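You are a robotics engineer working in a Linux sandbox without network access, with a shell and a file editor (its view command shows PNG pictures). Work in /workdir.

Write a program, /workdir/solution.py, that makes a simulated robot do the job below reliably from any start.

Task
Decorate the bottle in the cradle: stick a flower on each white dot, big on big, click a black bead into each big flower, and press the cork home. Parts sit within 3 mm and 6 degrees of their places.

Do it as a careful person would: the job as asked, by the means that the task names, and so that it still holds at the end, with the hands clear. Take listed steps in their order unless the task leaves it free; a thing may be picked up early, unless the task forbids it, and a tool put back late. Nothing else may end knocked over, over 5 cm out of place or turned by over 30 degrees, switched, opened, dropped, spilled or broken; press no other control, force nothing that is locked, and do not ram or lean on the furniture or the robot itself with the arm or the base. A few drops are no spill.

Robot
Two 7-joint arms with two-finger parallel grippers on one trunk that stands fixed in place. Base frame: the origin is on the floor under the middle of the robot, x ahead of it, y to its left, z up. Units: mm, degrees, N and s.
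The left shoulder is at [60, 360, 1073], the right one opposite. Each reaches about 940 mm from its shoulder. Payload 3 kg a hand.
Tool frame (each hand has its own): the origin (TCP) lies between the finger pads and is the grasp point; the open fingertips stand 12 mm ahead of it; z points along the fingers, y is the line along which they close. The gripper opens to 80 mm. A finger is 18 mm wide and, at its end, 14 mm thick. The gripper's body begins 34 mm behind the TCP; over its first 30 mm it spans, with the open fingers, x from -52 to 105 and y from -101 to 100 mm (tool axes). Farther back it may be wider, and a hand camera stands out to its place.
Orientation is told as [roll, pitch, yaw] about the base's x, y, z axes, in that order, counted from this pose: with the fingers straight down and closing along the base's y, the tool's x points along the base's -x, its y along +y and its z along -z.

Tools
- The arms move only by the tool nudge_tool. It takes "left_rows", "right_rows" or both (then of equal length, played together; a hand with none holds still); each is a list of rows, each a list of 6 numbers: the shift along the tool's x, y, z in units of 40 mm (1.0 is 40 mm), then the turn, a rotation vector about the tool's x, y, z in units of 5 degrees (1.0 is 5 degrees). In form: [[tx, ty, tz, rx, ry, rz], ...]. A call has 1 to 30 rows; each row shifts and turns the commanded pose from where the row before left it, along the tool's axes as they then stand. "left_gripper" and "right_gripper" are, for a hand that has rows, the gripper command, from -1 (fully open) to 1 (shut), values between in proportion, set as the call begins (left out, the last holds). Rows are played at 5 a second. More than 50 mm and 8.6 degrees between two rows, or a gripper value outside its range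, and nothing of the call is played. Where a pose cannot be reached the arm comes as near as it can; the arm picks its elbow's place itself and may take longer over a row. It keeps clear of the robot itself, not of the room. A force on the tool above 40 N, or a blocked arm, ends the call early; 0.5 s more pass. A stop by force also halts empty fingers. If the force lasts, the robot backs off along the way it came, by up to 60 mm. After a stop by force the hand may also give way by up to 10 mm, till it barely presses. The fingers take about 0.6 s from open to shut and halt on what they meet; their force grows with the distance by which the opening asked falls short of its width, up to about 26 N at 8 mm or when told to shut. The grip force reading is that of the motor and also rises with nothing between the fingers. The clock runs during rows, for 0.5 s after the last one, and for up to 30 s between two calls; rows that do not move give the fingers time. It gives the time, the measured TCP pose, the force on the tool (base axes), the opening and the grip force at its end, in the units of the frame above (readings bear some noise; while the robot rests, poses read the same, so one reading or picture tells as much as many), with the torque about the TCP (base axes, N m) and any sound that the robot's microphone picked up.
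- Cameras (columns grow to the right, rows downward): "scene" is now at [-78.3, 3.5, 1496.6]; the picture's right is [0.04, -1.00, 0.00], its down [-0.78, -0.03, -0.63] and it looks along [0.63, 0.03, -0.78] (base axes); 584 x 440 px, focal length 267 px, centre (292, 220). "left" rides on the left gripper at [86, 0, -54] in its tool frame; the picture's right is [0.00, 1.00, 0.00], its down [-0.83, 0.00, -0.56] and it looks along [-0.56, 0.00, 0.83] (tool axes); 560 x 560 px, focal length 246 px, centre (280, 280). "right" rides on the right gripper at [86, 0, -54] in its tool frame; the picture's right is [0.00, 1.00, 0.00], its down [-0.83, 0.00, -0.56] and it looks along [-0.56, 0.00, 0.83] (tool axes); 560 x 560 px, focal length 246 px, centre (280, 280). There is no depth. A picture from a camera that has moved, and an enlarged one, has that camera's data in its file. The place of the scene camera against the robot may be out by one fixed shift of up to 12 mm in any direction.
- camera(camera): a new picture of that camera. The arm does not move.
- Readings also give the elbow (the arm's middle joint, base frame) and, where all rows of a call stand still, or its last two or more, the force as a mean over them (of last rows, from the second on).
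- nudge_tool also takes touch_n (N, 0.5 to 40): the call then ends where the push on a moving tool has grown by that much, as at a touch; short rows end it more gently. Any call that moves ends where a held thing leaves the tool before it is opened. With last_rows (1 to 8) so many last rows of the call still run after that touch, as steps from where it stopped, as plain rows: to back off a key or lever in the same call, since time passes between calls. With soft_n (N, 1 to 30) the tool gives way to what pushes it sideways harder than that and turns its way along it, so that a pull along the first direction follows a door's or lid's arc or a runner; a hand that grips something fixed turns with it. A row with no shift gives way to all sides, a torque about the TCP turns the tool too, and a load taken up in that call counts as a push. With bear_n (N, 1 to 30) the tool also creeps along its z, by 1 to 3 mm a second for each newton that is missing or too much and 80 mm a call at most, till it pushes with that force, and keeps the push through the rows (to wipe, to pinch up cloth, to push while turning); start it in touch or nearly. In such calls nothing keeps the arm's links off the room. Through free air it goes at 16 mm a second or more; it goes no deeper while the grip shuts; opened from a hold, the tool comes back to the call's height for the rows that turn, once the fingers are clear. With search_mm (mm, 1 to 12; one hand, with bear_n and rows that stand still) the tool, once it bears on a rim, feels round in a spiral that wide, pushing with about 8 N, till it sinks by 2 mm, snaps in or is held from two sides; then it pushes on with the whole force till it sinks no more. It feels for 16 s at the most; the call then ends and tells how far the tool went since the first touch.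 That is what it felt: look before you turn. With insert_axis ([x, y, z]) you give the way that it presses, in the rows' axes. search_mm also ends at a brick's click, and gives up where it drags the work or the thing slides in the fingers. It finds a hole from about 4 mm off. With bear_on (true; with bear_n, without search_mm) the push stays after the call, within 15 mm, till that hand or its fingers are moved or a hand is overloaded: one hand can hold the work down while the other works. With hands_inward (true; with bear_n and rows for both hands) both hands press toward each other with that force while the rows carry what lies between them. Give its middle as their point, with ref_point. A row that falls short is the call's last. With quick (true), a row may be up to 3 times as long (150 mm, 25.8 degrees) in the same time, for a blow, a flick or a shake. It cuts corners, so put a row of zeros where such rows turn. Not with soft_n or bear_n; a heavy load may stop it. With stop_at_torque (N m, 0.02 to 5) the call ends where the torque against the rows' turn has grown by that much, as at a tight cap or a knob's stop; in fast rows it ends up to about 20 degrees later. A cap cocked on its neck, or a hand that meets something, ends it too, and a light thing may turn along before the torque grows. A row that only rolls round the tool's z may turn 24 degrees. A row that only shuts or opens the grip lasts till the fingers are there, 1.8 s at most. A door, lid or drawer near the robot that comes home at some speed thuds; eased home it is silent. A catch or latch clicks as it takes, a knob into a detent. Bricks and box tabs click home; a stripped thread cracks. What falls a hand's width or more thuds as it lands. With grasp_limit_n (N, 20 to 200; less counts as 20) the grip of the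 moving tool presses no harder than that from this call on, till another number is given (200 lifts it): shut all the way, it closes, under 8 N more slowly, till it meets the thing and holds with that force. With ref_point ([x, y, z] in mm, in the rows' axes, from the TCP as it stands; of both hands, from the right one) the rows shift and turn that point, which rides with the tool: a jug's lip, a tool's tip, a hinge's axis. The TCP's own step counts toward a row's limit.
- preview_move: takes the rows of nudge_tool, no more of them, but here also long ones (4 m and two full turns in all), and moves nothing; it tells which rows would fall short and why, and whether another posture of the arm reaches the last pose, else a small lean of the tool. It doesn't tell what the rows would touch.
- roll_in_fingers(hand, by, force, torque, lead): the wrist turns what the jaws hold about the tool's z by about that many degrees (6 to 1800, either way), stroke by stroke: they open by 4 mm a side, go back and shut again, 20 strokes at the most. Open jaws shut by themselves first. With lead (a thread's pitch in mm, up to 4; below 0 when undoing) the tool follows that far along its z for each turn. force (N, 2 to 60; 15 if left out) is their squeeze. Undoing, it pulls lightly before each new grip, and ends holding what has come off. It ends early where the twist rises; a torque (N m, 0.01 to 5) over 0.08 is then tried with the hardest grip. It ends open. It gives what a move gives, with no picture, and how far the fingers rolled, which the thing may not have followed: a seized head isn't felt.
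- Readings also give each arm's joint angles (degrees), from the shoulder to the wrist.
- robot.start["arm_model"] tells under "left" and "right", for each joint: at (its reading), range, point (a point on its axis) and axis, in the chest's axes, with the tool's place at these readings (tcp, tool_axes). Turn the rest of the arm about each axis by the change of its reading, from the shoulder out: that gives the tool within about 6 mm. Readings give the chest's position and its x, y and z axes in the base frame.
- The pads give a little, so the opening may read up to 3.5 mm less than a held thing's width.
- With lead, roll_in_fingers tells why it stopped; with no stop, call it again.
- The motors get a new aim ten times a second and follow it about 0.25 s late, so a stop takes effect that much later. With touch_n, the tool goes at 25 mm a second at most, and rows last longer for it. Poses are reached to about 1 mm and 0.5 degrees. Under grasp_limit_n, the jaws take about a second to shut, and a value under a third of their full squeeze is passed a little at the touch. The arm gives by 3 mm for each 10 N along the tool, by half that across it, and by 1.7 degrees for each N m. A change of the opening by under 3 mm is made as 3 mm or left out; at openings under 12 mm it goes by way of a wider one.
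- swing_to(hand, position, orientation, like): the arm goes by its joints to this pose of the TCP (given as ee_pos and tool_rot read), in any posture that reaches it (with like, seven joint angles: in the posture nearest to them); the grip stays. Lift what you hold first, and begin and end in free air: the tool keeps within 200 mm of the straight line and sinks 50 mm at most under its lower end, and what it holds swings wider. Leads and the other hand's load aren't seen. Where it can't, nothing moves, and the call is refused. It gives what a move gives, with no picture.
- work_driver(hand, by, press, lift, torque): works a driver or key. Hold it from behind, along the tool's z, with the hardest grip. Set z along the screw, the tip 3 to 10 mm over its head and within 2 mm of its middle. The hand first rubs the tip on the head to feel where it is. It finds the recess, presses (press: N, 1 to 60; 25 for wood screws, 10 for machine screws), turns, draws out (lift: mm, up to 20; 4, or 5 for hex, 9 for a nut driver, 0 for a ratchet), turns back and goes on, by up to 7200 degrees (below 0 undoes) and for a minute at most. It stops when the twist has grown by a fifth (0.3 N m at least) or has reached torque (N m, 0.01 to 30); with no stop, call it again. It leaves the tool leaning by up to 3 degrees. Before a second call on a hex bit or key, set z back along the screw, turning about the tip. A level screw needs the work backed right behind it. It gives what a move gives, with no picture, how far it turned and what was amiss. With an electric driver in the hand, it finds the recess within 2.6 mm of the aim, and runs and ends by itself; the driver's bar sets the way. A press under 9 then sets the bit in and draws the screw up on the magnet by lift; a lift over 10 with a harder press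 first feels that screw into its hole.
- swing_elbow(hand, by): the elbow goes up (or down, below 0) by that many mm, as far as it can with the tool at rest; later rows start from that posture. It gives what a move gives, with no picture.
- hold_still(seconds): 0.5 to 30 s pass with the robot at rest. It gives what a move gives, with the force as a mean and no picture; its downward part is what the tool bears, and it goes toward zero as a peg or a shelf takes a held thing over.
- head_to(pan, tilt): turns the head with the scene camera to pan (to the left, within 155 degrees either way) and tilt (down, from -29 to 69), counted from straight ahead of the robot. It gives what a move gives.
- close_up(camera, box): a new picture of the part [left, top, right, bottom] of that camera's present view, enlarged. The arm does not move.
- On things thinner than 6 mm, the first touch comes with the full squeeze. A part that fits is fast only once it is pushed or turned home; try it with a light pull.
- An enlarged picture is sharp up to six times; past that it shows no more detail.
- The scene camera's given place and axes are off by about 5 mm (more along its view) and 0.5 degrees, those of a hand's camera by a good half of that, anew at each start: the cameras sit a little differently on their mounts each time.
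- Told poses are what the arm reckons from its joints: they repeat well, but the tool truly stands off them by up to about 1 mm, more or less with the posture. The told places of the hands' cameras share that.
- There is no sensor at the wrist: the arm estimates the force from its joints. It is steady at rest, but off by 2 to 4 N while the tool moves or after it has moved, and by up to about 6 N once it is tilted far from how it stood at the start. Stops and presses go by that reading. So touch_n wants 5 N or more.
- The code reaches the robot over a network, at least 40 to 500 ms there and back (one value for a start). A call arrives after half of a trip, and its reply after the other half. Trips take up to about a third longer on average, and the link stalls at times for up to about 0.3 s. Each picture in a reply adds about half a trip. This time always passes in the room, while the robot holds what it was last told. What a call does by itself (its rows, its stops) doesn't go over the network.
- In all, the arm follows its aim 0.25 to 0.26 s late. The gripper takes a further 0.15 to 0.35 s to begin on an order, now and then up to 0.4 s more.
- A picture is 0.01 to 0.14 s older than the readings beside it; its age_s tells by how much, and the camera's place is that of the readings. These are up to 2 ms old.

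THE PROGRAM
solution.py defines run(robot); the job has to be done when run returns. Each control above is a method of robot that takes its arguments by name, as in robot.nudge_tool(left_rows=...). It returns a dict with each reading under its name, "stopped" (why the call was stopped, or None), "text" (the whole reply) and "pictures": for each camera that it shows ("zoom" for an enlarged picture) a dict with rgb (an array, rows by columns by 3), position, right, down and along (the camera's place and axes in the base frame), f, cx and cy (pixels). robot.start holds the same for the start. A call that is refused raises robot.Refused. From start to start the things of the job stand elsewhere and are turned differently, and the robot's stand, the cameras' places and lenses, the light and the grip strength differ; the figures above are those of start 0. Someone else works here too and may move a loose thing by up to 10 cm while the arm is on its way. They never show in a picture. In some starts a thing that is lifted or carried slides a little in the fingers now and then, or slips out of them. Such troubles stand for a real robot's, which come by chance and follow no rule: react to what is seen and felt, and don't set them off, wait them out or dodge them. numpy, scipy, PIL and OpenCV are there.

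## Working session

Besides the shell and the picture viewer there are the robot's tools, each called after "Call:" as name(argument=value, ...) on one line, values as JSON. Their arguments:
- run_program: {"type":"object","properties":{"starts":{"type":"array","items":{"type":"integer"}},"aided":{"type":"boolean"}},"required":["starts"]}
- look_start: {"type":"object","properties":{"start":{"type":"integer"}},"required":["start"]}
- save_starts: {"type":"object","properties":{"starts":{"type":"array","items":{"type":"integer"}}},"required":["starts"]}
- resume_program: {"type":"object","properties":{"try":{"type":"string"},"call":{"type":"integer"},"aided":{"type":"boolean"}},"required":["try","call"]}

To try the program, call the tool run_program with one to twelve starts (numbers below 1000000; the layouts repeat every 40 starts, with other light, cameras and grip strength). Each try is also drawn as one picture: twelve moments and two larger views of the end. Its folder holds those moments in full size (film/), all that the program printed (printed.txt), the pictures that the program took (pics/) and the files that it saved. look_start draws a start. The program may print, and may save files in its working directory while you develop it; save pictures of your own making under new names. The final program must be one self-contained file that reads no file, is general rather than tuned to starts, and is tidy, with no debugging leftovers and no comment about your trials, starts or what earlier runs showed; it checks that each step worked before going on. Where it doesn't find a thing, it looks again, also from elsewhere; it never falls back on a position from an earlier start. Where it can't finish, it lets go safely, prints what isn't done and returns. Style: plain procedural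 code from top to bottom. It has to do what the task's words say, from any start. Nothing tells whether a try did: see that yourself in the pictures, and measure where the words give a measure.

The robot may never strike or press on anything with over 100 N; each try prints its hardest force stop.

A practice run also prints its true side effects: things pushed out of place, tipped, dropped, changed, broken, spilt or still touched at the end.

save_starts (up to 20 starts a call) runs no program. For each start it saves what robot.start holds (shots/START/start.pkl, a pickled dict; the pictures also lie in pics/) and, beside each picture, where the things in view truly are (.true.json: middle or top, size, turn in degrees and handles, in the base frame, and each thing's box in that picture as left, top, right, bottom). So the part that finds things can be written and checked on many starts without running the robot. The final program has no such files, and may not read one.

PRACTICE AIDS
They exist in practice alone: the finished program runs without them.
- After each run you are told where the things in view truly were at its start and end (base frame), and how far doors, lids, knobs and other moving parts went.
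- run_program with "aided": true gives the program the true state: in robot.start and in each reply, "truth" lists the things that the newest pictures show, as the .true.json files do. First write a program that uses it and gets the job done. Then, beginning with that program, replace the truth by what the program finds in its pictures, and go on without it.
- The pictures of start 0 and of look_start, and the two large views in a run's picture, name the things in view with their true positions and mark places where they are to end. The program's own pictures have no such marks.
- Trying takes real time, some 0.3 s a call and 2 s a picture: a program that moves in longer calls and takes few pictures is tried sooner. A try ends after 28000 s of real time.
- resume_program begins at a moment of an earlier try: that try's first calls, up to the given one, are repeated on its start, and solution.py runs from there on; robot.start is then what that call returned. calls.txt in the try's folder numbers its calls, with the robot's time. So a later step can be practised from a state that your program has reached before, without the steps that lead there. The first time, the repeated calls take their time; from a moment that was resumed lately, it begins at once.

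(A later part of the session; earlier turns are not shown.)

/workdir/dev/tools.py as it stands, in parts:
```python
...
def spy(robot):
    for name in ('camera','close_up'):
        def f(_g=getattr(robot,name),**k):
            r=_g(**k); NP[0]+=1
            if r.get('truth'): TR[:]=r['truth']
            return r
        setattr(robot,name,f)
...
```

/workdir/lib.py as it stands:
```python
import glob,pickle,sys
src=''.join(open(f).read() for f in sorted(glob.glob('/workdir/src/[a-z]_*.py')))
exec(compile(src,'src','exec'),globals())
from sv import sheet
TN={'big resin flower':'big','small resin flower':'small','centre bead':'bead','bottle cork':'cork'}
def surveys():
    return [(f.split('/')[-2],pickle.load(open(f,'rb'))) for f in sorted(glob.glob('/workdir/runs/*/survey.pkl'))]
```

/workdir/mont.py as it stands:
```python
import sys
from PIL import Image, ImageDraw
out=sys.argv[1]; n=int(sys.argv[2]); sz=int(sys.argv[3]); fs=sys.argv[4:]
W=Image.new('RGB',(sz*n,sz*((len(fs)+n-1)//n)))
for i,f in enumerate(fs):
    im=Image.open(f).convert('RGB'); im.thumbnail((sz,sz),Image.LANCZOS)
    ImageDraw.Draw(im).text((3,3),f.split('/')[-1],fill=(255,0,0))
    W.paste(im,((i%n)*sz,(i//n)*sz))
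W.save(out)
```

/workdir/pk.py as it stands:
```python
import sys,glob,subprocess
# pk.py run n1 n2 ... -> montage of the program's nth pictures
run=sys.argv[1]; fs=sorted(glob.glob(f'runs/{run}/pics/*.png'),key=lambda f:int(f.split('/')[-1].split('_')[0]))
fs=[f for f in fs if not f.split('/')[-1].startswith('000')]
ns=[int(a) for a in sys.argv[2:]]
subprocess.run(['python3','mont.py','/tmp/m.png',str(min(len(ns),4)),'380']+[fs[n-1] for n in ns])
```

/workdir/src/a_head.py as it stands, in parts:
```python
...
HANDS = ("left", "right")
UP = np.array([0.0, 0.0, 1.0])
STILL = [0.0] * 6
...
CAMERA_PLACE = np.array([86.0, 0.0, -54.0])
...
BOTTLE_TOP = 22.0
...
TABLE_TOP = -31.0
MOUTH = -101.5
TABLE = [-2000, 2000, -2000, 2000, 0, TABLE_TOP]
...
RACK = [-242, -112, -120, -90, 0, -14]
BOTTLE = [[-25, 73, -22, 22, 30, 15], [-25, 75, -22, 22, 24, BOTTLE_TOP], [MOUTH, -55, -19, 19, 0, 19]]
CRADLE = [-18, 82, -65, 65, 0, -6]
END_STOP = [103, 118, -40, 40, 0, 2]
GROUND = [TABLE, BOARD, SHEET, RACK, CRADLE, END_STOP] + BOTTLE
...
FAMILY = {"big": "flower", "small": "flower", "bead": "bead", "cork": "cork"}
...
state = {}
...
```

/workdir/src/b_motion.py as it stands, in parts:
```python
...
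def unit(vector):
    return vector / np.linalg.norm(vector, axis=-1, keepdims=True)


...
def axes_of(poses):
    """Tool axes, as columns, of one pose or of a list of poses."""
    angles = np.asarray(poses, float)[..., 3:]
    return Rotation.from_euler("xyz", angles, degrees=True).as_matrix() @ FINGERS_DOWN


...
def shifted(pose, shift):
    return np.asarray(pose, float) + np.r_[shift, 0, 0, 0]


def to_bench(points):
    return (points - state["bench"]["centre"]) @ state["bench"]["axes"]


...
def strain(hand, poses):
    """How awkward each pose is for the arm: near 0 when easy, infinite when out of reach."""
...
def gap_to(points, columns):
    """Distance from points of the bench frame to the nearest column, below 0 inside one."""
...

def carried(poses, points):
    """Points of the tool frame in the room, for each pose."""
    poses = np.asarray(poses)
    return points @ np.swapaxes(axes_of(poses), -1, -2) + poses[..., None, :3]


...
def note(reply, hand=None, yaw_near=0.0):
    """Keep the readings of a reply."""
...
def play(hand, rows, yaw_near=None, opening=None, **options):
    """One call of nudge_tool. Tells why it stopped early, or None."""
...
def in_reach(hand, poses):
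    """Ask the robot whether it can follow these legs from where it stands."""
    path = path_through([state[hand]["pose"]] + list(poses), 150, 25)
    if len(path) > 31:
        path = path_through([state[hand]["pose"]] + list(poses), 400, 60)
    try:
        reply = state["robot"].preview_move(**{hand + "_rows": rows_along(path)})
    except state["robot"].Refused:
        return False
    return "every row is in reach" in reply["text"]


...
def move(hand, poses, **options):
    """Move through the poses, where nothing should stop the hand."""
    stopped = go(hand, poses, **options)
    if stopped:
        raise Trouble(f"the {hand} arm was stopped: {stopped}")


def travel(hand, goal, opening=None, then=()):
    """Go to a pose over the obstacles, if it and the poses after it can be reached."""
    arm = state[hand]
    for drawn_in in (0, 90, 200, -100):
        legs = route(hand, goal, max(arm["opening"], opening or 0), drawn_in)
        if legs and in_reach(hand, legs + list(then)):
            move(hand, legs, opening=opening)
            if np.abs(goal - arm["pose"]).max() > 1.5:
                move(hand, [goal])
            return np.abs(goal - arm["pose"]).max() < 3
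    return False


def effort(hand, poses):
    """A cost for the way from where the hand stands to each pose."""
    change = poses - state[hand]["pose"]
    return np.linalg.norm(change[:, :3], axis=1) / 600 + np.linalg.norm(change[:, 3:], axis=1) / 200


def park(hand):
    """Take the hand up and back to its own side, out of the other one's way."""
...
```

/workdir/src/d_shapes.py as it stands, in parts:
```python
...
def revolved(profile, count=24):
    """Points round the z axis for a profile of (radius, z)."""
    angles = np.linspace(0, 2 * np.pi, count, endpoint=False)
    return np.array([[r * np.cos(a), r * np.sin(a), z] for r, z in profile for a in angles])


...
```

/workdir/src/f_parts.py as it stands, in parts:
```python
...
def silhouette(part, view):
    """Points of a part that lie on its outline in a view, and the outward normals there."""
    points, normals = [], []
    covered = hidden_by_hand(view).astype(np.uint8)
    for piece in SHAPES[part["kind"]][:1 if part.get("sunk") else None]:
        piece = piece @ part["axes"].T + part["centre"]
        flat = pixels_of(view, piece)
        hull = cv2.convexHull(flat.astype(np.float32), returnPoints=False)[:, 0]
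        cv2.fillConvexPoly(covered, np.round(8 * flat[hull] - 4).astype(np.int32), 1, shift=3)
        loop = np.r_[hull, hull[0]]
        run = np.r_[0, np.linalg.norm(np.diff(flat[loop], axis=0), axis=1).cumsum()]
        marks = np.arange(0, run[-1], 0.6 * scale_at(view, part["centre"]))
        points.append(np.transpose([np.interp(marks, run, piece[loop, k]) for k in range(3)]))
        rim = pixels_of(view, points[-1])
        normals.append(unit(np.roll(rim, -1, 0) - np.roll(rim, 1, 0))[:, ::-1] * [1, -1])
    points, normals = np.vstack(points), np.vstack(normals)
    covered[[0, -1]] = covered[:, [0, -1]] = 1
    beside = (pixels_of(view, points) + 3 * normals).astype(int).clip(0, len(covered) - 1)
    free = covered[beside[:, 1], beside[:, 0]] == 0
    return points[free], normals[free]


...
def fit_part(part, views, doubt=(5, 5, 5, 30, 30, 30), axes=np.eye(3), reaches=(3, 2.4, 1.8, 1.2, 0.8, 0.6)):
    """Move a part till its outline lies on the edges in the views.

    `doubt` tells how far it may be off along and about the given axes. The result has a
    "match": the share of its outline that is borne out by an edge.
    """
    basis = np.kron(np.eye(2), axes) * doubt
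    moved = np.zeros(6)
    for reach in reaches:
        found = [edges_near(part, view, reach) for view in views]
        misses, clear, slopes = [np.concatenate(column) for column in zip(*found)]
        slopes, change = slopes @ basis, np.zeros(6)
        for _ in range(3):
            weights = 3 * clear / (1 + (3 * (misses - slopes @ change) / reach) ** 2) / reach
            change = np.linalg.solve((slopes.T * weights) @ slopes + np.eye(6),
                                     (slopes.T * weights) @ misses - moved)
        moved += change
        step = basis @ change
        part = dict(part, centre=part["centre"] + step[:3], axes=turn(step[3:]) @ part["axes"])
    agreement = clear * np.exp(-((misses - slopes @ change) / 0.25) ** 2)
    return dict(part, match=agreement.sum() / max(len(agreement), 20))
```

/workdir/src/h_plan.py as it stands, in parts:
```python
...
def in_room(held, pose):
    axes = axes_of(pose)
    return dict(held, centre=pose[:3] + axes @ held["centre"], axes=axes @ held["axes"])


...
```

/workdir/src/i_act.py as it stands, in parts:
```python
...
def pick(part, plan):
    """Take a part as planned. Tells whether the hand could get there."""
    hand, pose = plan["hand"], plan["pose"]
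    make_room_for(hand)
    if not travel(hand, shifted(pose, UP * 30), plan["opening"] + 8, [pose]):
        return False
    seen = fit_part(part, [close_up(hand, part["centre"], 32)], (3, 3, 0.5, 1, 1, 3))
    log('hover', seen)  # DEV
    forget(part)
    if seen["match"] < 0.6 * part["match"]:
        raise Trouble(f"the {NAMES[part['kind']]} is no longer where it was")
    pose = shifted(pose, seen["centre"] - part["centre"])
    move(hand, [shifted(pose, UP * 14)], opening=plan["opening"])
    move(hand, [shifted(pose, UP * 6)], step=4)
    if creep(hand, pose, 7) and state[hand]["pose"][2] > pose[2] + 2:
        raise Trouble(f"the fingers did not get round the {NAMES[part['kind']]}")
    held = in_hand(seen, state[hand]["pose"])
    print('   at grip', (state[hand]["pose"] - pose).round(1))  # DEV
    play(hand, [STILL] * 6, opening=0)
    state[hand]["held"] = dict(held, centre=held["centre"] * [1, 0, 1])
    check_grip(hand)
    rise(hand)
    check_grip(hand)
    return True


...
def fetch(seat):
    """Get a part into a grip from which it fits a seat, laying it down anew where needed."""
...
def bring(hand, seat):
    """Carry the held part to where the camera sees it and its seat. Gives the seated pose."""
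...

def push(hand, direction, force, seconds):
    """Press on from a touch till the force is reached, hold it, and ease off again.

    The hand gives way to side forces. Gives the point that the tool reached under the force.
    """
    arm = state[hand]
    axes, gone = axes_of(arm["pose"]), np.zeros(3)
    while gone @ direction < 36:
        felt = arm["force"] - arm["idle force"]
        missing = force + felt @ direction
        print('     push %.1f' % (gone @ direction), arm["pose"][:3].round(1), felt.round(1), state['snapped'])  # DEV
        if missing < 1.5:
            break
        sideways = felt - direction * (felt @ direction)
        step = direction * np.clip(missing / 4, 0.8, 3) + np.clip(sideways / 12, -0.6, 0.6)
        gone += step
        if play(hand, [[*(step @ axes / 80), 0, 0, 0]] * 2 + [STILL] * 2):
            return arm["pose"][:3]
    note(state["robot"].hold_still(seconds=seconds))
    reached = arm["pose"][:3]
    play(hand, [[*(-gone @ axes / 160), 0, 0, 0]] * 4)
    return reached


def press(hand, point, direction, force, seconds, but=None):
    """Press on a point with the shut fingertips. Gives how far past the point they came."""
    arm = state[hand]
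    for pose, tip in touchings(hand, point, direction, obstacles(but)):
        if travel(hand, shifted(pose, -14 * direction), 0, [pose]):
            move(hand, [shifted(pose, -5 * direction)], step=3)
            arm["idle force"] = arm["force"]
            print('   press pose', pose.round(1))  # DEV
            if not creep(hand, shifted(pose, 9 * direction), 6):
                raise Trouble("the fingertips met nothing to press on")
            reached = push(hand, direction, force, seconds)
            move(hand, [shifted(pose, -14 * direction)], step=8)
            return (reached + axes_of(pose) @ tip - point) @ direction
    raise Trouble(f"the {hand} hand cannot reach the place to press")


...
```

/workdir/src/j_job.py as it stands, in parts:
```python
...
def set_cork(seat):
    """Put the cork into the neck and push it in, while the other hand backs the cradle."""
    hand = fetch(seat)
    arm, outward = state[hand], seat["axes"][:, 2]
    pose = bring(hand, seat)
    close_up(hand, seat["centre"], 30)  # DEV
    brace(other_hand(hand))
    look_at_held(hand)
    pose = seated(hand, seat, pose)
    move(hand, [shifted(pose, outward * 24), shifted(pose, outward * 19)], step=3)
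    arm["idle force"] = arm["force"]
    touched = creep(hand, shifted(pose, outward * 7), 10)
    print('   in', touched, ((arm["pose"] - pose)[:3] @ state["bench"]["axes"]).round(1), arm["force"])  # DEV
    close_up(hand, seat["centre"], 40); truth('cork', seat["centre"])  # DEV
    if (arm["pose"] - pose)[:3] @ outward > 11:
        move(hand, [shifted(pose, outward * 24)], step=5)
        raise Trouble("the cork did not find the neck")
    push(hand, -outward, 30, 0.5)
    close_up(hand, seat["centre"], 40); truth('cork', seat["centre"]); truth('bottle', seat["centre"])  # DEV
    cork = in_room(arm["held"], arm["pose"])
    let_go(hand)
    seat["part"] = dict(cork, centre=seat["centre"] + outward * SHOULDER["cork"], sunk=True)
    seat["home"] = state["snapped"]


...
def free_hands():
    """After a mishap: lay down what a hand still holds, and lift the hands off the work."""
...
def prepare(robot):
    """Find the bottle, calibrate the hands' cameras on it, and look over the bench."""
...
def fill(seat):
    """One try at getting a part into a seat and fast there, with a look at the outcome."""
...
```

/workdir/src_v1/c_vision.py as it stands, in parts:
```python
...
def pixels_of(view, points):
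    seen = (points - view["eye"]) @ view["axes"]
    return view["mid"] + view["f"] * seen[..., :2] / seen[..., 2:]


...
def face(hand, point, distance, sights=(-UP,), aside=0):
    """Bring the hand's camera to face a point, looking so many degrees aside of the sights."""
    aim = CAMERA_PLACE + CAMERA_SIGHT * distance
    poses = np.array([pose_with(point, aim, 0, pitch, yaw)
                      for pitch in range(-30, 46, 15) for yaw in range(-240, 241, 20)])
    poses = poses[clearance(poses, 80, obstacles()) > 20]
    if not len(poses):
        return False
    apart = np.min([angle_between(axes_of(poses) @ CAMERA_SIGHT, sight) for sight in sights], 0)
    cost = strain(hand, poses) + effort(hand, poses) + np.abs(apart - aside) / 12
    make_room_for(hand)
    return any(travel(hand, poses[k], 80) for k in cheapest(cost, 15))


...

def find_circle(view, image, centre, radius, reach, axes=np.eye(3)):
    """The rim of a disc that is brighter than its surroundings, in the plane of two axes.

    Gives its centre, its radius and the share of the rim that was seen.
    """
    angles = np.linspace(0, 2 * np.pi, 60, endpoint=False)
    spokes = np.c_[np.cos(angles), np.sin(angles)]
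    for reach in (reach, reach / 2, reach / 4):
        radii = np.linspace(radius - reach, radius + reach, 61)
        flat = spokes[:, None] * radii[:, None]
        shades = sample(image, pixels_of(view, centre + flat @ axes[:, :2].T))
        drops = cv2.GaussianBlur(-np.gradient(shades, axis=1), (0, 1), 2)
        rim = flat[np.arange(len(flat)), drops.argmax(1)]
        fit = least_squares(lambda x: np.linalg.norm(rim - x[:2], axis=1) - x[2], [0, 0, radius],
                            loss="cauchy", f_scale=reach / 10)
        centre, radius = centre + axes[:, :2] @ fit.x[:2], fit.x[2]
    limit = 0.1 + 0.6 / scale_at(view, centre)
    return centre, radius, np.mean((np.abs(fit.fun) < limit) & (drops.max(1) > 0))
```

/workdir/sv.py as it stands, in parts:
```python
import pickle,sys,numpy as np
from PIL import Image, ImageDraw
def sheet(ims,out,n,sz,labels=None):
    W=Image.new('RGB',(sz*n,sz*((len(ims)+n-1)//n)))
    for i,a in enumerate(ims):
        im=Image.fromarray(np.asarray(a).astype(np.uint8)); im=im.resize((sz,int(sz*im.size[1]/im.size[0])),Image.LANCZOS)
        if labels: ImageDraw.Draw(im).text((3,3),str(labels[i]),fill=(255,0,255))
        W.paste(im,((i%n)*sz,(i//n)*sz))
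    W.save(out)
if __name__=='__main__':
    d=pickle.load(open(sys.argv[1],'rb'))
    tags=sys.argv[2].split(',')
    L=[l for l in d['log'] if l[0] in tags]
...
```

```bash
cd /workdir; python3 - <<'E'
def sub(f,a,b,n=1):
    s=open(f).read(); assert s.count(a)>=1,(f,a); s=s.replace(a,b) if n==0 else s.replace(a,b,n); open(f,'w').write(s)
sub('src/a_head.py','MOUTH = -101.5','MOUTH = -102.5')
sub('src/a_head.py','BOTTLE = [[-25, 73, -22, 22, 30, 15], [-25, 75, -22, 22, 24, BOTTLE_TOP], [MOUTH, -55, -19, 19, 0, 19]]',
 'BOTTLE = [[-25, 73, -22, 22, 30, 15], [-25, 75, -22, 22, 24, BOTTLE_TOP],\n          [-92, -55, -19, 19, 0, 19], [MOUTH, -92, -14, 14, 0, 15]]')
# oval dots
sub('src/c_vision.py','''        fit = least_squares(lambda x: np.linalg.norm(rim - x[:2], axis=1) - x[2], [0, 0, radius],
                            loss="cauchy", f_scale=reach / 10)
        centre, radius = centre + axes[:, :2] @ fit.x[:2], fit.x[2]
''','''        fit = least_squares(lambda x: np.linalg.norm(rim - x[:2], axis=1) - x[2] - oval @ x[3:],
                            [0, 0, radius, 0, 0], loss="cauchy", f_scale=reach / 10)
        centre, radius = centre + np.r_[fit.x[:2], 0], fit.x[2]
''')
sub('src/c_vision.py','''def find_circle(view, image, centre, radius, reach, axes=np.eye(3)):
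    """The rim of a disc that is brighter than its surroundings, in the plane of two axes.
''','''def find_circle(view, image, centre, radius, reach):
    """The rim of a nearly level disc that is brighter than its surroundings.
''')
sub('src/c_vision.py','''    spokes = np.c_[np.cos(angles), np.sin(angles)]
''','''    spokes = np.c_[np.cos(angles), np.sin(angles)]
    oval = np.c_[np.cos(2 * angles), np.sin(2 * angles)]
''')
sub('src/c_vision.py','centre + flat @ axes[:, :2].T','centre + flat @ np.eye(2, 3)')
# occlusion
sub('src/b_motion.py','''def carried(poses, points):''','''def screened(points, eye):
    """Which points the bottle, its cradle or the board hide from an eye."""
    sights = unit(eye - points)[..., None, :] * np.array([3, 7, 12, 18, 25, 33, 45, 60])[:, None]
    return gap_to(to_bench(points[..., None, :] + sights), GROUND[1:]).min(-1) < -1.2


def carried(poses, points):''')
sub('src/f_parts.py','''    free = covered[beside[:, 1], beside[:, 0]] == 0
''','''    free = (covered[beside[:, 1], beside[:, 0]] == 0) & ~screened(points, view["eye"])
''')
sub('src/f_parts.py','''    "match": the share of its outline that is borne out by an edge.''','''    "match", the share of its outline that is borne out by an edge, and tells if it is "shown".''')
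sub('src/f_parts.py','''match=agreement.sum() / max(len(agreement), 20))''','''match=agreement.sum() / max(len(agreement), 20), shown=len(agreement) > 25)''')
sub('src/c_vision.py','''    cost = strain(hand, poses) + effort(hand, poses) + np.abs(apart - aside) / 12
''','''    hidden = screened(point + revolved([(9, 3)], 6), carried(poses, CAMERA_PLACE[None])).mean(1)
    cost = strain(hand, poses) + effort(hand, poses) + np.abs(apart - aside) / 12 + 3 * hidden
''')
sub('src/i_act.py','''    if seen["match"] < 0.6 * part["match"]:
''','''    if not seen["shown"]:
        seen = part
    elif seen["match"] < 0.55 * part["match"]:
''')
# push
s=open('src/i_act.py').read()
a=s.index('def push('); b=s.index('def press(')
s=s[:a]+'''def bear(hand, direction, force, travel_limit):
    """Move along a line, step by step, till the hand pushes with a force or something snaps.

    The hand gives way to side forces.
    """
    arm = state[hand]
    axes, start, snapped = axes_of(arm["pose"]), arm["pose"][:3], state["snapped"]
    for _ in range(25):
        felt = arm["force"] - arm["idle force"]
        missing = force + felt @ direction
        print('     push %.1f' % ((arm["pose"][:3] - start) @ direction), arm["pose"][:3].round(1), felt.round(1), state['snapped'])  # DEV
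        if abs(missing) < 2 or abs((arm["pose"][:3] - start) @ direction) > travel_limit:
            return
        last = state["snapped"] and not snapped
        sideways = felt - direction * (felt @ direction)
        step = direction * np.clip(missing / 2.8, -4, 3) + np.clip(sideways / 12, -0.6, 0.6)
        if play(hand, [[*(step @ axes / 80), 0, 0, 0]] * 2 + [STILL] * 2) or last:
            return


'''+s[b:]
s=s.replace('''            reached = push(hand, direction, force, seconds)
            move(hand, [shifted(pose, -14 * direction)], step=8)
''','''            bear(hand, direction, force, 25)
            note(state["robot"].hold_still(seconds=seconds))
            reached = arm["pose"][:3]
            move(hand, [shifted(arm["pose"], -14 * direction)], step=4)
            move(hand, [shifted(pose, -14 * direction)], step=8)
''')
open('src/i_act.py','w').write(s)
sub('src/j_job.py','''    push(hand, -outward, 30, 0.5)
''','''    bear(hand, -outward, 30, 30)
    bear(hand, -outward, 4, 15)
''')
# logs
sub('src/b_motion.py','''    return "every row is in reach" in reply["text"]
''','''    WHY.append(' '.join(reply["text"].split())[:260])  # DEV
    return "every row is in reach" in reply["text"]
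''')
sub('src/b_motion.py','''        if legs and in_reach(hand, legs + list(then)):
''','''        WHY[:] = ['no route']  # DEV
        if legs and in_reach(hand, legs + list(then)):
''')
sub('src/b_motion.py','''            return np.abs(goal - arm["pose"]).max() < 3
    return False
''','''            if np.abs(goal - arm["pose"]).max() >= 3: print('    x missed', (goal - arm["pose"]).round(1))  # DEV
            return np.abs(goal - arm["pose"]).max() < 3
        print('    x', hand, drawn_in, arm["pose"].round().astype(int), goal.round().astype(int), WHY[-1])  # DEV
    return False
''')
E
sed -i 's/EV=\[\]$/EV=[]; WHY=[]/' dev/tools.py
cat > dev/ex10.py <<'E'
def run(robot):
    spy(robot); t0=time.time()
    prepare(robot)
    for s in state['seats'][:6]:
        s['part']=dict(kind=s['kind'],centre=s['centre']+UP*4.5,axes=np.eye(3),sure=9); s['home']=True
    for s in state['seats'][6:9]:
        print('SEAT',to_bench(s['centre']).round())
        try:
            hand=fetch(s); bring(hand,s); print('   brought',state[hand]['pose'].round())
        except Trouble as t: print(t)
        free_hands()
        s['part']=dict(kind='bead',centre=s['centre']+UP*4.9,axes=np.eye(3),sure=9)
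    for s in state['seats']: s['part']=None
    fill(state['seats'][-1])
    print(state['seats'][-1]['home'],EV)
    for h in HANDS: park(h)
    print('real',round(time.time()-t0))
E
./mk.sh ex10
```

```text
(no output)
```

Call:
run_program(starts=[0,3], aided=true)

```text
start 0: the program ran to its end; ended at 326 s after 183 calls; force stops 0; side effects: none; picture: runs/020_start0/film.png
truly, at the start (base frame, mm): big resin flower middle [434.0, 65.0, 773.0], turned -110.0 degrees; big resin flower middle [834.0, -210.0, 764.0], turned -100.0 degrees; big resin flower middle [586.0, -82.0, 773.0], turned 13.0 degrees; small resin flower middle [520.0, 219.0, 773.0], turned -60.0 degrees; small resin flower middle [628.0, -184.0, 773.0], turned 162.0 degrees; small resin flower middle [747.0, -103.0, 775.0], turned 62.0 degrees; centre bead middle [475.0, 232.0, 775.0], turned -119.0 degrees; centre bead middle [486.0, -60.0, 775.0], turned 107.0 degrees; bottle cork middle [408.0, 234.0, 785.0], turned -134.0 degrees; fan vanes middle [715.0, 474.0, 959.0], turned to 0.0 degrees (shut 0.0, open 180.0); stem-painted bottle middle [560.0, 76.0, 791.0], turned 45.0 degrees; test card middle [537.0, 340.0, 760.0], turned -40.0 degrees; flower project board middle [559.0, 36.0, 776.0], turned -45.0 degrees; banding wheel plate middle [785.0, 304.0, 809.0], turned to -0.0 degrees (shut 0.0, open 180.0); money plant middle [860.0, 74.0, 842.0], turned -45.0 degrees; banding wheel middle [785.0, 304.0, 777.0], turned -45.0 degrees
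truly, at the end (base frame, mm): big resin flower middle [439.0, 61.0, 773.0], turned -110.0 degrees; big resin flower middle [834.0, -210.0, 764.0], turned -100.0 degrees; big resin flower middle [591.0, -87.0, 773.0], turned 12.0 degrees; small resin flower middle [526.0, 215.0, 773.0], turned -60.0 degrees; small resin flower middle [632.0, -188.0, 773.0], turned 162.0 degrees; small resin flower middle [751.0, -108.0, 775.0], turned 62.0 degrees; centre bead middle [666.0, -84.0, 776.0], turned -110.0 degrees; centre bead middle [425.0, 156.0, 775.0], turned 70.0 degrees; bottle cork middle [492.0, 145.0, 791.0], turned -135.0 degrees; rubber stamp middle [396.0, 679.0, 856.0], turned -35.0 degrees; ink pad lid middle [313.0, 766.0, 835.0], turned to -0.0 degrees (shut 0.0, open 150.0); fan vanes middle [715.0, 474.0, 959.0], turned to 0.0 degrees (shut 0.0, open 180.0); test card middle [537.0, 340.0, 760.0], turned -40.0 degrees
truly, parts that move: fan vanes turns from 0 (shut) to 180 (open) degrees: 0 at the start, 0 to 0 on the way, 0 at the end; banding wheel plate turns from 0 (shut) to 180 (open) degrees: -0 at the start, -0 to -0 on the way, -0 at the end; ink pad lid turns from 0 (shut) to 150 (open) degrees: -0 at the start, -0 to -0 on the way, -0 at the end; fan speed dial turns from 0 (shut) to 120 (open) degrees: 0 at the start, 0 to 0 on the way, 0 at the end
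ng 0.4
   brought [582. 140. 856.  -0.  75.  84.]
SEAT [32. -8. 31.]
  fit p22 bead [  45 -147  -16] tilt 92 m 0.88 err [-0.  -0.2 -0.4] tt 90
  plan left [ 495  -58  782    0  -10 -171] op 19 cost 5.0 c [-5.3  0.   9.3]
  hover p23 bead [  44 -148  -16] tilt 90 m 0.78 err [-1.3 -0.2 -0.5] tt 90
   at grip [ 0.1  0.2  0.5  0.4 -0.2 -0.1]
  held p24 bead [ 26 -50  57] tilt 0 m 0.34 err [ 0.3  0.7 -1.5] tt 2 c [-5.5  0.1  9.6] d [-0.1  0.1 -0.2] dang 8.6
the bead does not sit well in the fingers
SEAT [-14. -22.  31.]
  fit p26 bead [-161  -41  -16] tilt 91 m 0.86 err [ 0.1 -0.5 -0.2] tt 90
  plan left [412 165 783   0 -10 -41] op 17 cost 3.5 c [-5.4  0.   9.2]
  hover p27 bead [-160  -41  -16] tilt 90 m 0.78 err [ 0.8 -0.9 -0.3] tt 90
   at grip [ 0.   0.3 -0.1  0.2  0.2 -0.4]
  held p28 bead [-16 -63  58] tilt 0 m 0.46 err [ 1.9  0.9 -0.8] tt 0 c [-5.3  0.  10. ] d [0.2 0.  0.9] dang 0.3
   brought [ 497.   37.  855.    1.   80. -137.]
  fit p30 cork [-226    4   -5] tilt 87 m 0.72 err [ 0.5 -0.5 -0. ] tt 90
  plan left [403 239 787   0   0 -44] op 37 cost 2.5 c [0. 0. 2.]
  hover p31 cork [-227    4   -5] tilt 90 m 0.87 err [-0.   0.1  0.4] tt 90
   at grip [-0.2  1.  -0.7  0.1  0.1 -0.1]
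  held p32 cork [-144    0    6] tilt 89 m 0.75 err [-0.7  0.4  1.5] tt 90 c [-0.2 -0.2  0.5] d [ 0.6 -0.2 -0.8] dang 0.5
   brace [656. -19. 786.  -0.  30. -45.]
  held p34 cork [-145    0    6] tilt 89 m 0.74 err [-0.8  0.5  1.4] tt 90 c [-0.2 -0.2  0.5] d [ 0.  -0.1  0. ] dang 0.1
   in False [-7.4  0.3  0.7] [0.1 0.5 1.8]
   TRUE cork [-8.5  0.4 -0.5] tilt 91 yaw -149.0
     push 0.0 [475.9 161.2 791.6] [-0.9  0.9  1.8] False
     push 2.5 [477.7 159.5 791.8] [-1.3 -0.3 -0.1] False
     push 5.2 [479.4 157.4 791.6] [-2.4  2.8  1.4] False
     push 6.0 [480.2 157.  791.7] [-7.4  6.3  3.8] False
     push 8.7 [482.1 155.1 791.7] [-8.1  7.7  2.3] False
     push 10.5 [483.4 153.9 791.8] [-10.7   9.4   3.3] False
   SOUND heard: snap snap
     push 13.3 [485.4 151.9 792.5] [-12.9  10.5   6. ] True
     push 0.0 [486.4 150.7 792.4] [-13.9  13.1   4.9] True
     push 0.0 [486.4 150.7 792.4] [-6.7  5.7  2.2] True
     push -0.0 [486.3 150.6 792.6] [-1.   2.9  0.1] True
   TRUE cork [ 6.4 -0.3  0.5] tilt 90 yaw -140.0
   TRUE bottle [110.3   0.2   0.6] tilt 90 yaw 45.0
  check p37 [ 7.  -0.2  0. ] yaw -0.1 misfit 0.68
   TRUE bottle [0.8 0.6 0.5] tilt 90 yaw 45.0
   seat p37 cork [-104    0    0] tilt 90 m 0.76 err [-0.1 -0.9 -0.6] tt 90 off [-8.8 -0.1 -0. ]
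True []
real 294

start 3: the program ran to its end; ended at 258 s after 172 calls; force stops 0; side effects: none; picture: runs/020_start3/film.png
truly, at the start (base frame, mm): big resin flower middle [627.0, -200.0, 773.0], turned 169.0 degrees; big resin flower middle [763.0, -122.0, 773.0], turned 127.0 degrees; big resin flower middle [800.0, -155.0, 775.0], turned -22.0 degrees; small resin flower middle [590.0, -178.0, 764.0], turned 106.0 degrees; small resin flower middle [604.0, -138.0, 773.0], turned -61.0 degrees; small resin flower middle [718.0, -252.0, 773.0], turned 176.0 degrees; centre bead middle [600.0, 116.0, 775.0], turned -83.0 degrees; centre bead middle [472.0, 85.0, 775.0], turned -130.0 degrees; centre bead middle [460.0, 141.0, 775.0], turned 122.0 degrees; bottle cork middle [515.0, 128.0, 785.0], turned -134.0 degrees; flower project board middle [665.0, -70.0, 776.0], turned -45.0 degrees; test card middle [643.0, 234.0, 760.0], turned -40.0 degrees; stem-painted bottle middle [666.0, -30.0, 791.0], turned 45.0 degrees; fan vanes middle [821.0, 368.0, 959.0], turned to 0.0 degrees (shut 0.0, open 180.0)
truly, at the end (base frame, mm): big resin flower middle [627.0, -200.0, 773.0], turned 169.0 degrees; big resin flower middle [763.0, -122.0, 773.0], turned 127.0 degrees; big resin flower middle [800.0, -155.0, 775.0], turned -22.0 degrees; small resin flower middle [590.0, -178.0, 764.0], turned 106.0 degrees; small resin flower middle [604.0, -138.0, 773.0], turned -61.0 degrees; small resin flower middle [718.0, -252.0, 773.0], turned 176.0 degrees; centre bead middle [555.0, -60.0, 775.0], turned -130.0 degrees; centre bead middle [471.0, 82.0, 775.0], turned -101.0 degrees; centre bead middle [456.0, 141.0, 775.0],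 turned -172.0 degrees; bottle cork middle [538.0, 49.0, 784.0], turned -17.0 degrees; rubber stamp middle [502.0, 573.0, 856.0], turned -35.0 degrees; ink pad lid middle [419.0, 660.0, 835.0], turned to -0.0 degrees (shut 0.0, open 150.0); ink pad middle [420.0, 661.0, 826.0], turned -45.0 degrees
truly, parts that move: fan vanes turns from 0 (shut) to 180 (open) degrees: 0 at the start, 0 to 0 on the way, 0 at the end; ink pad lid turns from 0 (shut) to 150 (open) degrees: -0 at the start, -0 to -0 on the way, -0 at the end; banding wheel plate turns from 0 (shut) to 180 (open) degrees: -0 at the start, -0 to -0 on the way, -0 at the end; fan speed dial turns from 0 (shut) to 120 (open) degrees: 0 at the start, 0 to 0 on the way, 0 at the end
left misfit 0.7018016749680438
left mount [-0.21  0.91  3.74  0.13  0.14  0.05  0.03 -0.32 -0.02] res 0.07 n 22 True bench [666.  -29.8 790.7] yaw -44.71 misfit 0.70
right misfit 0.8223728415067741
right mount [-2.96  3.01  2.74  0.02 -0.22  0.27  0.17  0.79  1.14] res 0.10 n 24 True bench [666.2 -28.8 790.5] yaw -44.27 misfit 0.82
SEAT [ 1. 22. 31.]
  fit p19 bead [-150   58  -16] tilt 91 m 0.86 err [-0.3 -0.7  0.1] tt 90
  plan left [ 604  124  783    0  -15 -118] op 17 cost 3.6 c [-4.8  0.  10.2]
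  hover p20 bead [-150   58  -16] tilt 90 m 0.73 err [-0.9 -1.2 -0.2] tt 90
   at grip [-0.2  0.1 -0.  -0.3  0.   0.1]
  held p21 bead [-34  46  59] tilt 1 m 0.37 err [-0.1  0.2  0.6] tt 4 c [-4.4  0.   8.3] d [ 0.5  0.  -1.8] dang 1.4
the bead does not sit well in the fingers
SEAT [33. -9. 31.]
  fit p23 bead [ -61 -101  -15] tilt 89 m 0.90 err [-0.3  0.2  0.6] tt 90
  plan right [547 -54 783   0 -10 -39] op 17 cost 3.4 c [-5.4  0.   8.8]
  hover p24 bead [ -60 -100  -15] tilt 90 m 0.80 err [ 0.5 -0.   0.1] tt 90
   at grip [-0.6  0.6  0.8  0.2  0.2 -0.3]
  held p25 bead [ 39 -51  57] tilt 0 m 0.39 err [ 0.5  0.6 -0.7] tt 1 c [-6.1 -0.   9.7] d [ 0. -0. -0.] dang 0.1
the bead does not sit well in the fingers
SEAT [-14. -22.  31.]
  fit p27 bead [-159  -41  -15] tilt 89 m 0.86 err [-0.4 -0.2  0.6] tt 90
  plan left [519  49 783   0 -10  40] op 17 cost 3.2 c [-5.4 -0.   8.9]
  hover p28 bead [-159  -41  -16] tilt 90 m 0.80 err [-0.4 -0.1 -0.1] tt 90
   at grip [-0.1 -0.2  0.8  0.1  0.2 -0.4]
  held p29 bead [-34 -61  59] tilt 1 m 0.57 err [-1.5 -0.2  1.1] tt 0 c [-4.8  0.1  7.7] d [ 0.7  0.1 -2. ] dang 1.2
   brought [ 592.  -51.  856.    0.   80. -161.]
  fit p31 cork [-227    5   -5] tilt 90 m 0.81 err [-0.6 -0.1  0.5] tt 90
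  plan left [509 134 787   0   0 -44] op 37 cost 1.7 c [0. 0. 2.]
  hover p32 cork [-227    6   -5] tilt 90 m 0.83 err [-0.6  0.2  0.4] tt 90
   at grip [ 0.5  0.2  0.4 -0.3  0.1 -0.3]
  held p33 cork [-144   -1    6] tilt 90 m 0.71 err [-0.4 -0.1  0.6] tt 90 c [ 0.2 -0.   2.2] d [ 0.  -0.  -0.1] dang 0.1
cork: the right hand cannot reach the end stop of the cradle
  check p35 [-0.6 -0.   0. ] yaw -0.1 misfit 0.37
   TRUE bottle [ 0.8 -0.1  0.3] tilt 90 yaw 45.0
False ['cork:the right hand cannot reach the end stop of the cradle']
real 226
```

```bash
cd /workdir; grep -h "^    x" runs/020_start0/printed.txt | cut -c1-330 | head -5; grep -c "^    x" runs/020_start*/printed.txt; grep -h "^    x" runs/020_start3/printed.txt | cut -c1-330 | awk 'NR%8==1' | head -12; python3 pk.py 020_start0 21 24 28 34;  cp /tmp/m.png /tmp/m1.png; python3 pk.py 020_start3 21 25 29 33; python3 - <<'E'
from PIL import Image
a=Image.open('/tmp/m1.png');b=Image.open('/tmp/m.png');W=Image.new('RGB',(a.width,a.height*2));W.paste(a,(0,0));W.paste(b,(0,a.height));W.save('/tmp/m.png')
E
```

```text
runs/020_start0/printed.txt:0
runs/020_start3/printed.txt:0
```

View /tmp/m.png

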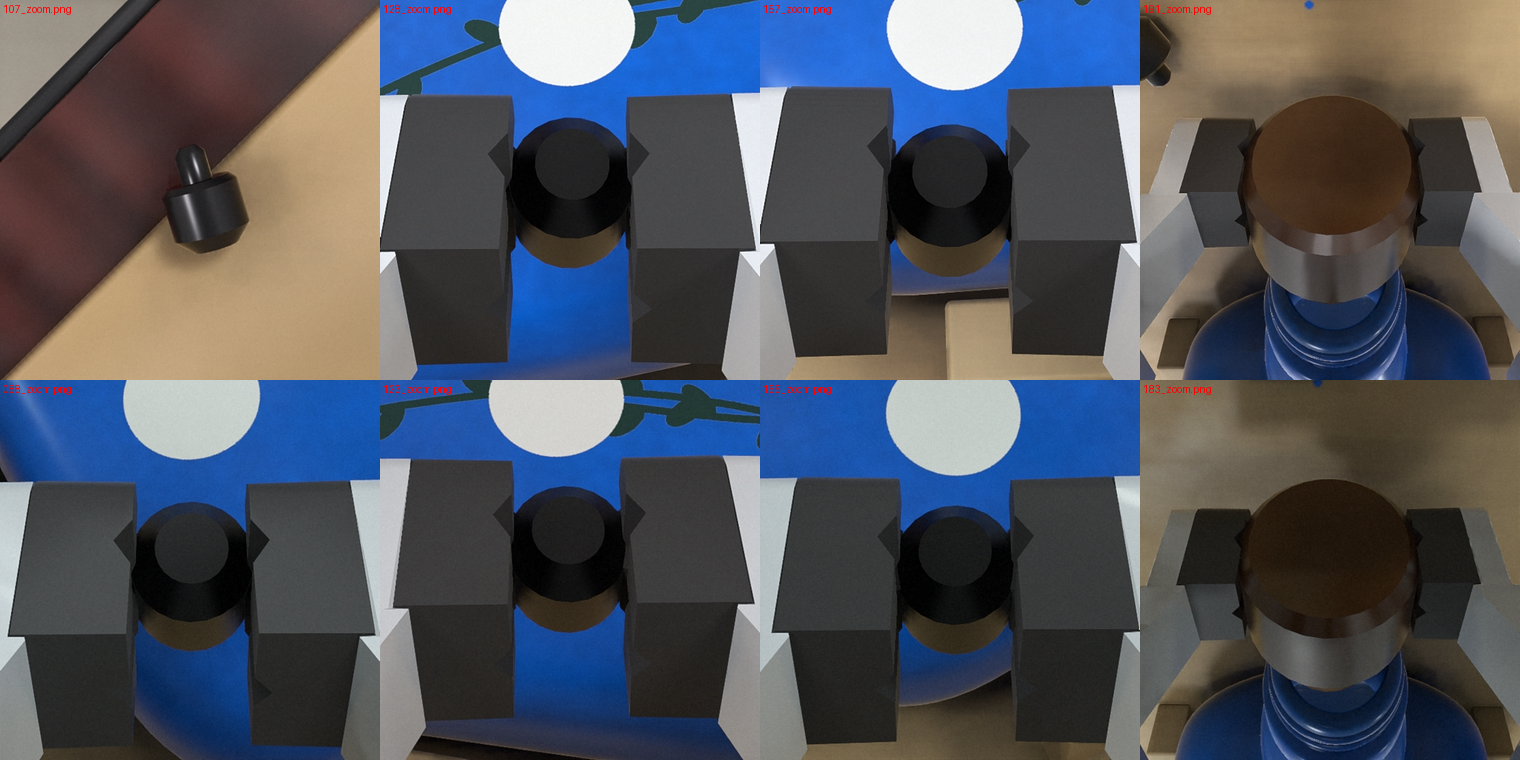

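```bash
cd /workdir; cat > t17.py <<'E'
from lib import *
import os
def load(f):
    d=pickle.load(open(f,'rb')); v=d['view']; v['rgb']=cv2.imdecode(v['png'],1); 
    state.update(bench=d['bench'],bottle=d['bench'],loose=[],seats=[]); state[v['camera']]=dict(white=d['white'],pose=v['pose'],opening=v['opening'],held=d.get('held'))
    return d,v
def tr(d,kind,c):
    T=[t for t in d['truth'] if FAMILY.get(TN.get(t['name']))==FAMILY[kind]]
    return min(T,key=lambda t:np.linalg.norm(np.array(t['centre'])-c)) if T else None
if __name__=='__main__':
  ims=[]
  for f in sorted(glob.glob('runs/*/d_*held.pkl')):
    d,v=load(f); h=d['held']
    if h['kind']!=sys.argv[1]: continue
    p=in_room(h,v['pose']); t=tr(d,h['kind'],p['centre'])
    pointing = unit(h["axes"][:, 2] * [1, 0, 1]); sq=Rotation.align_vectors([pointing], [h["axes"][:, 2]])[0].as_matrix() @ h["axes"]
    p=in_room(dict(h,axes=sq),v['pose'])
    im=v['rgb'].copy()
    rings={'bead':[(3.4,6),(5.8,3.5),(5.8,-3.3)],'cork':[(13.8,9.5),(15.9,7.5),(15.9,-8.5),(8.5,-25.5)]}[h['kind']]
    for q in pixels_of(v,revolved(rings,40)@p['axes'].T+p['centre']): cv2.circle(im,tuple(int(a) for a in q),1,(255,0,0),-1)
    im=(255*(im/255.)**0.6).astype(np.uint8)
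    ims.append(im[130:430,130:430] if h['kind']=='bead' else cv2.resize(im,(300,300)))
    print(f[5:],((p['centre']-p['axes'][:,2]*{'bead':2,'cork':8}[h['kind']]-t['centre'])@axes_of(v['pose'])).round(1),t['tilt'])
  while len(ims)%5: ims.append(0*ims[0])
  cv2.imwrite('/tmp/m.png',np.vstack([np.hstack(ims[i:i+5]) for i in range(0,len(ims),5)])[...,::-1])
E
python3 t17.py bead
```

```text
019_start0/d_150_held.pkl [-0.9 -0.1  0.8] 0
019_start0/d_192_held.pkl [-0.2  0.5 -0.8] 1
020_start0/d_020_held.pkl [-0.9 -0.   0.9] 1
020_start0/d_024_held.pkl [-1.2 -0.4  1.1] 2
020_start0/d_028_held.pkl [-0.7  0.6  1.2] 0
020_start3/d_021_held.pkl [0.1 0.  1.6] 4
020_start3/d_025_held.pkl [-0.6  0.   0.9] 1
020_start3/d_029_held.pkl [ 0.1 -0.4  0.4] 0
```

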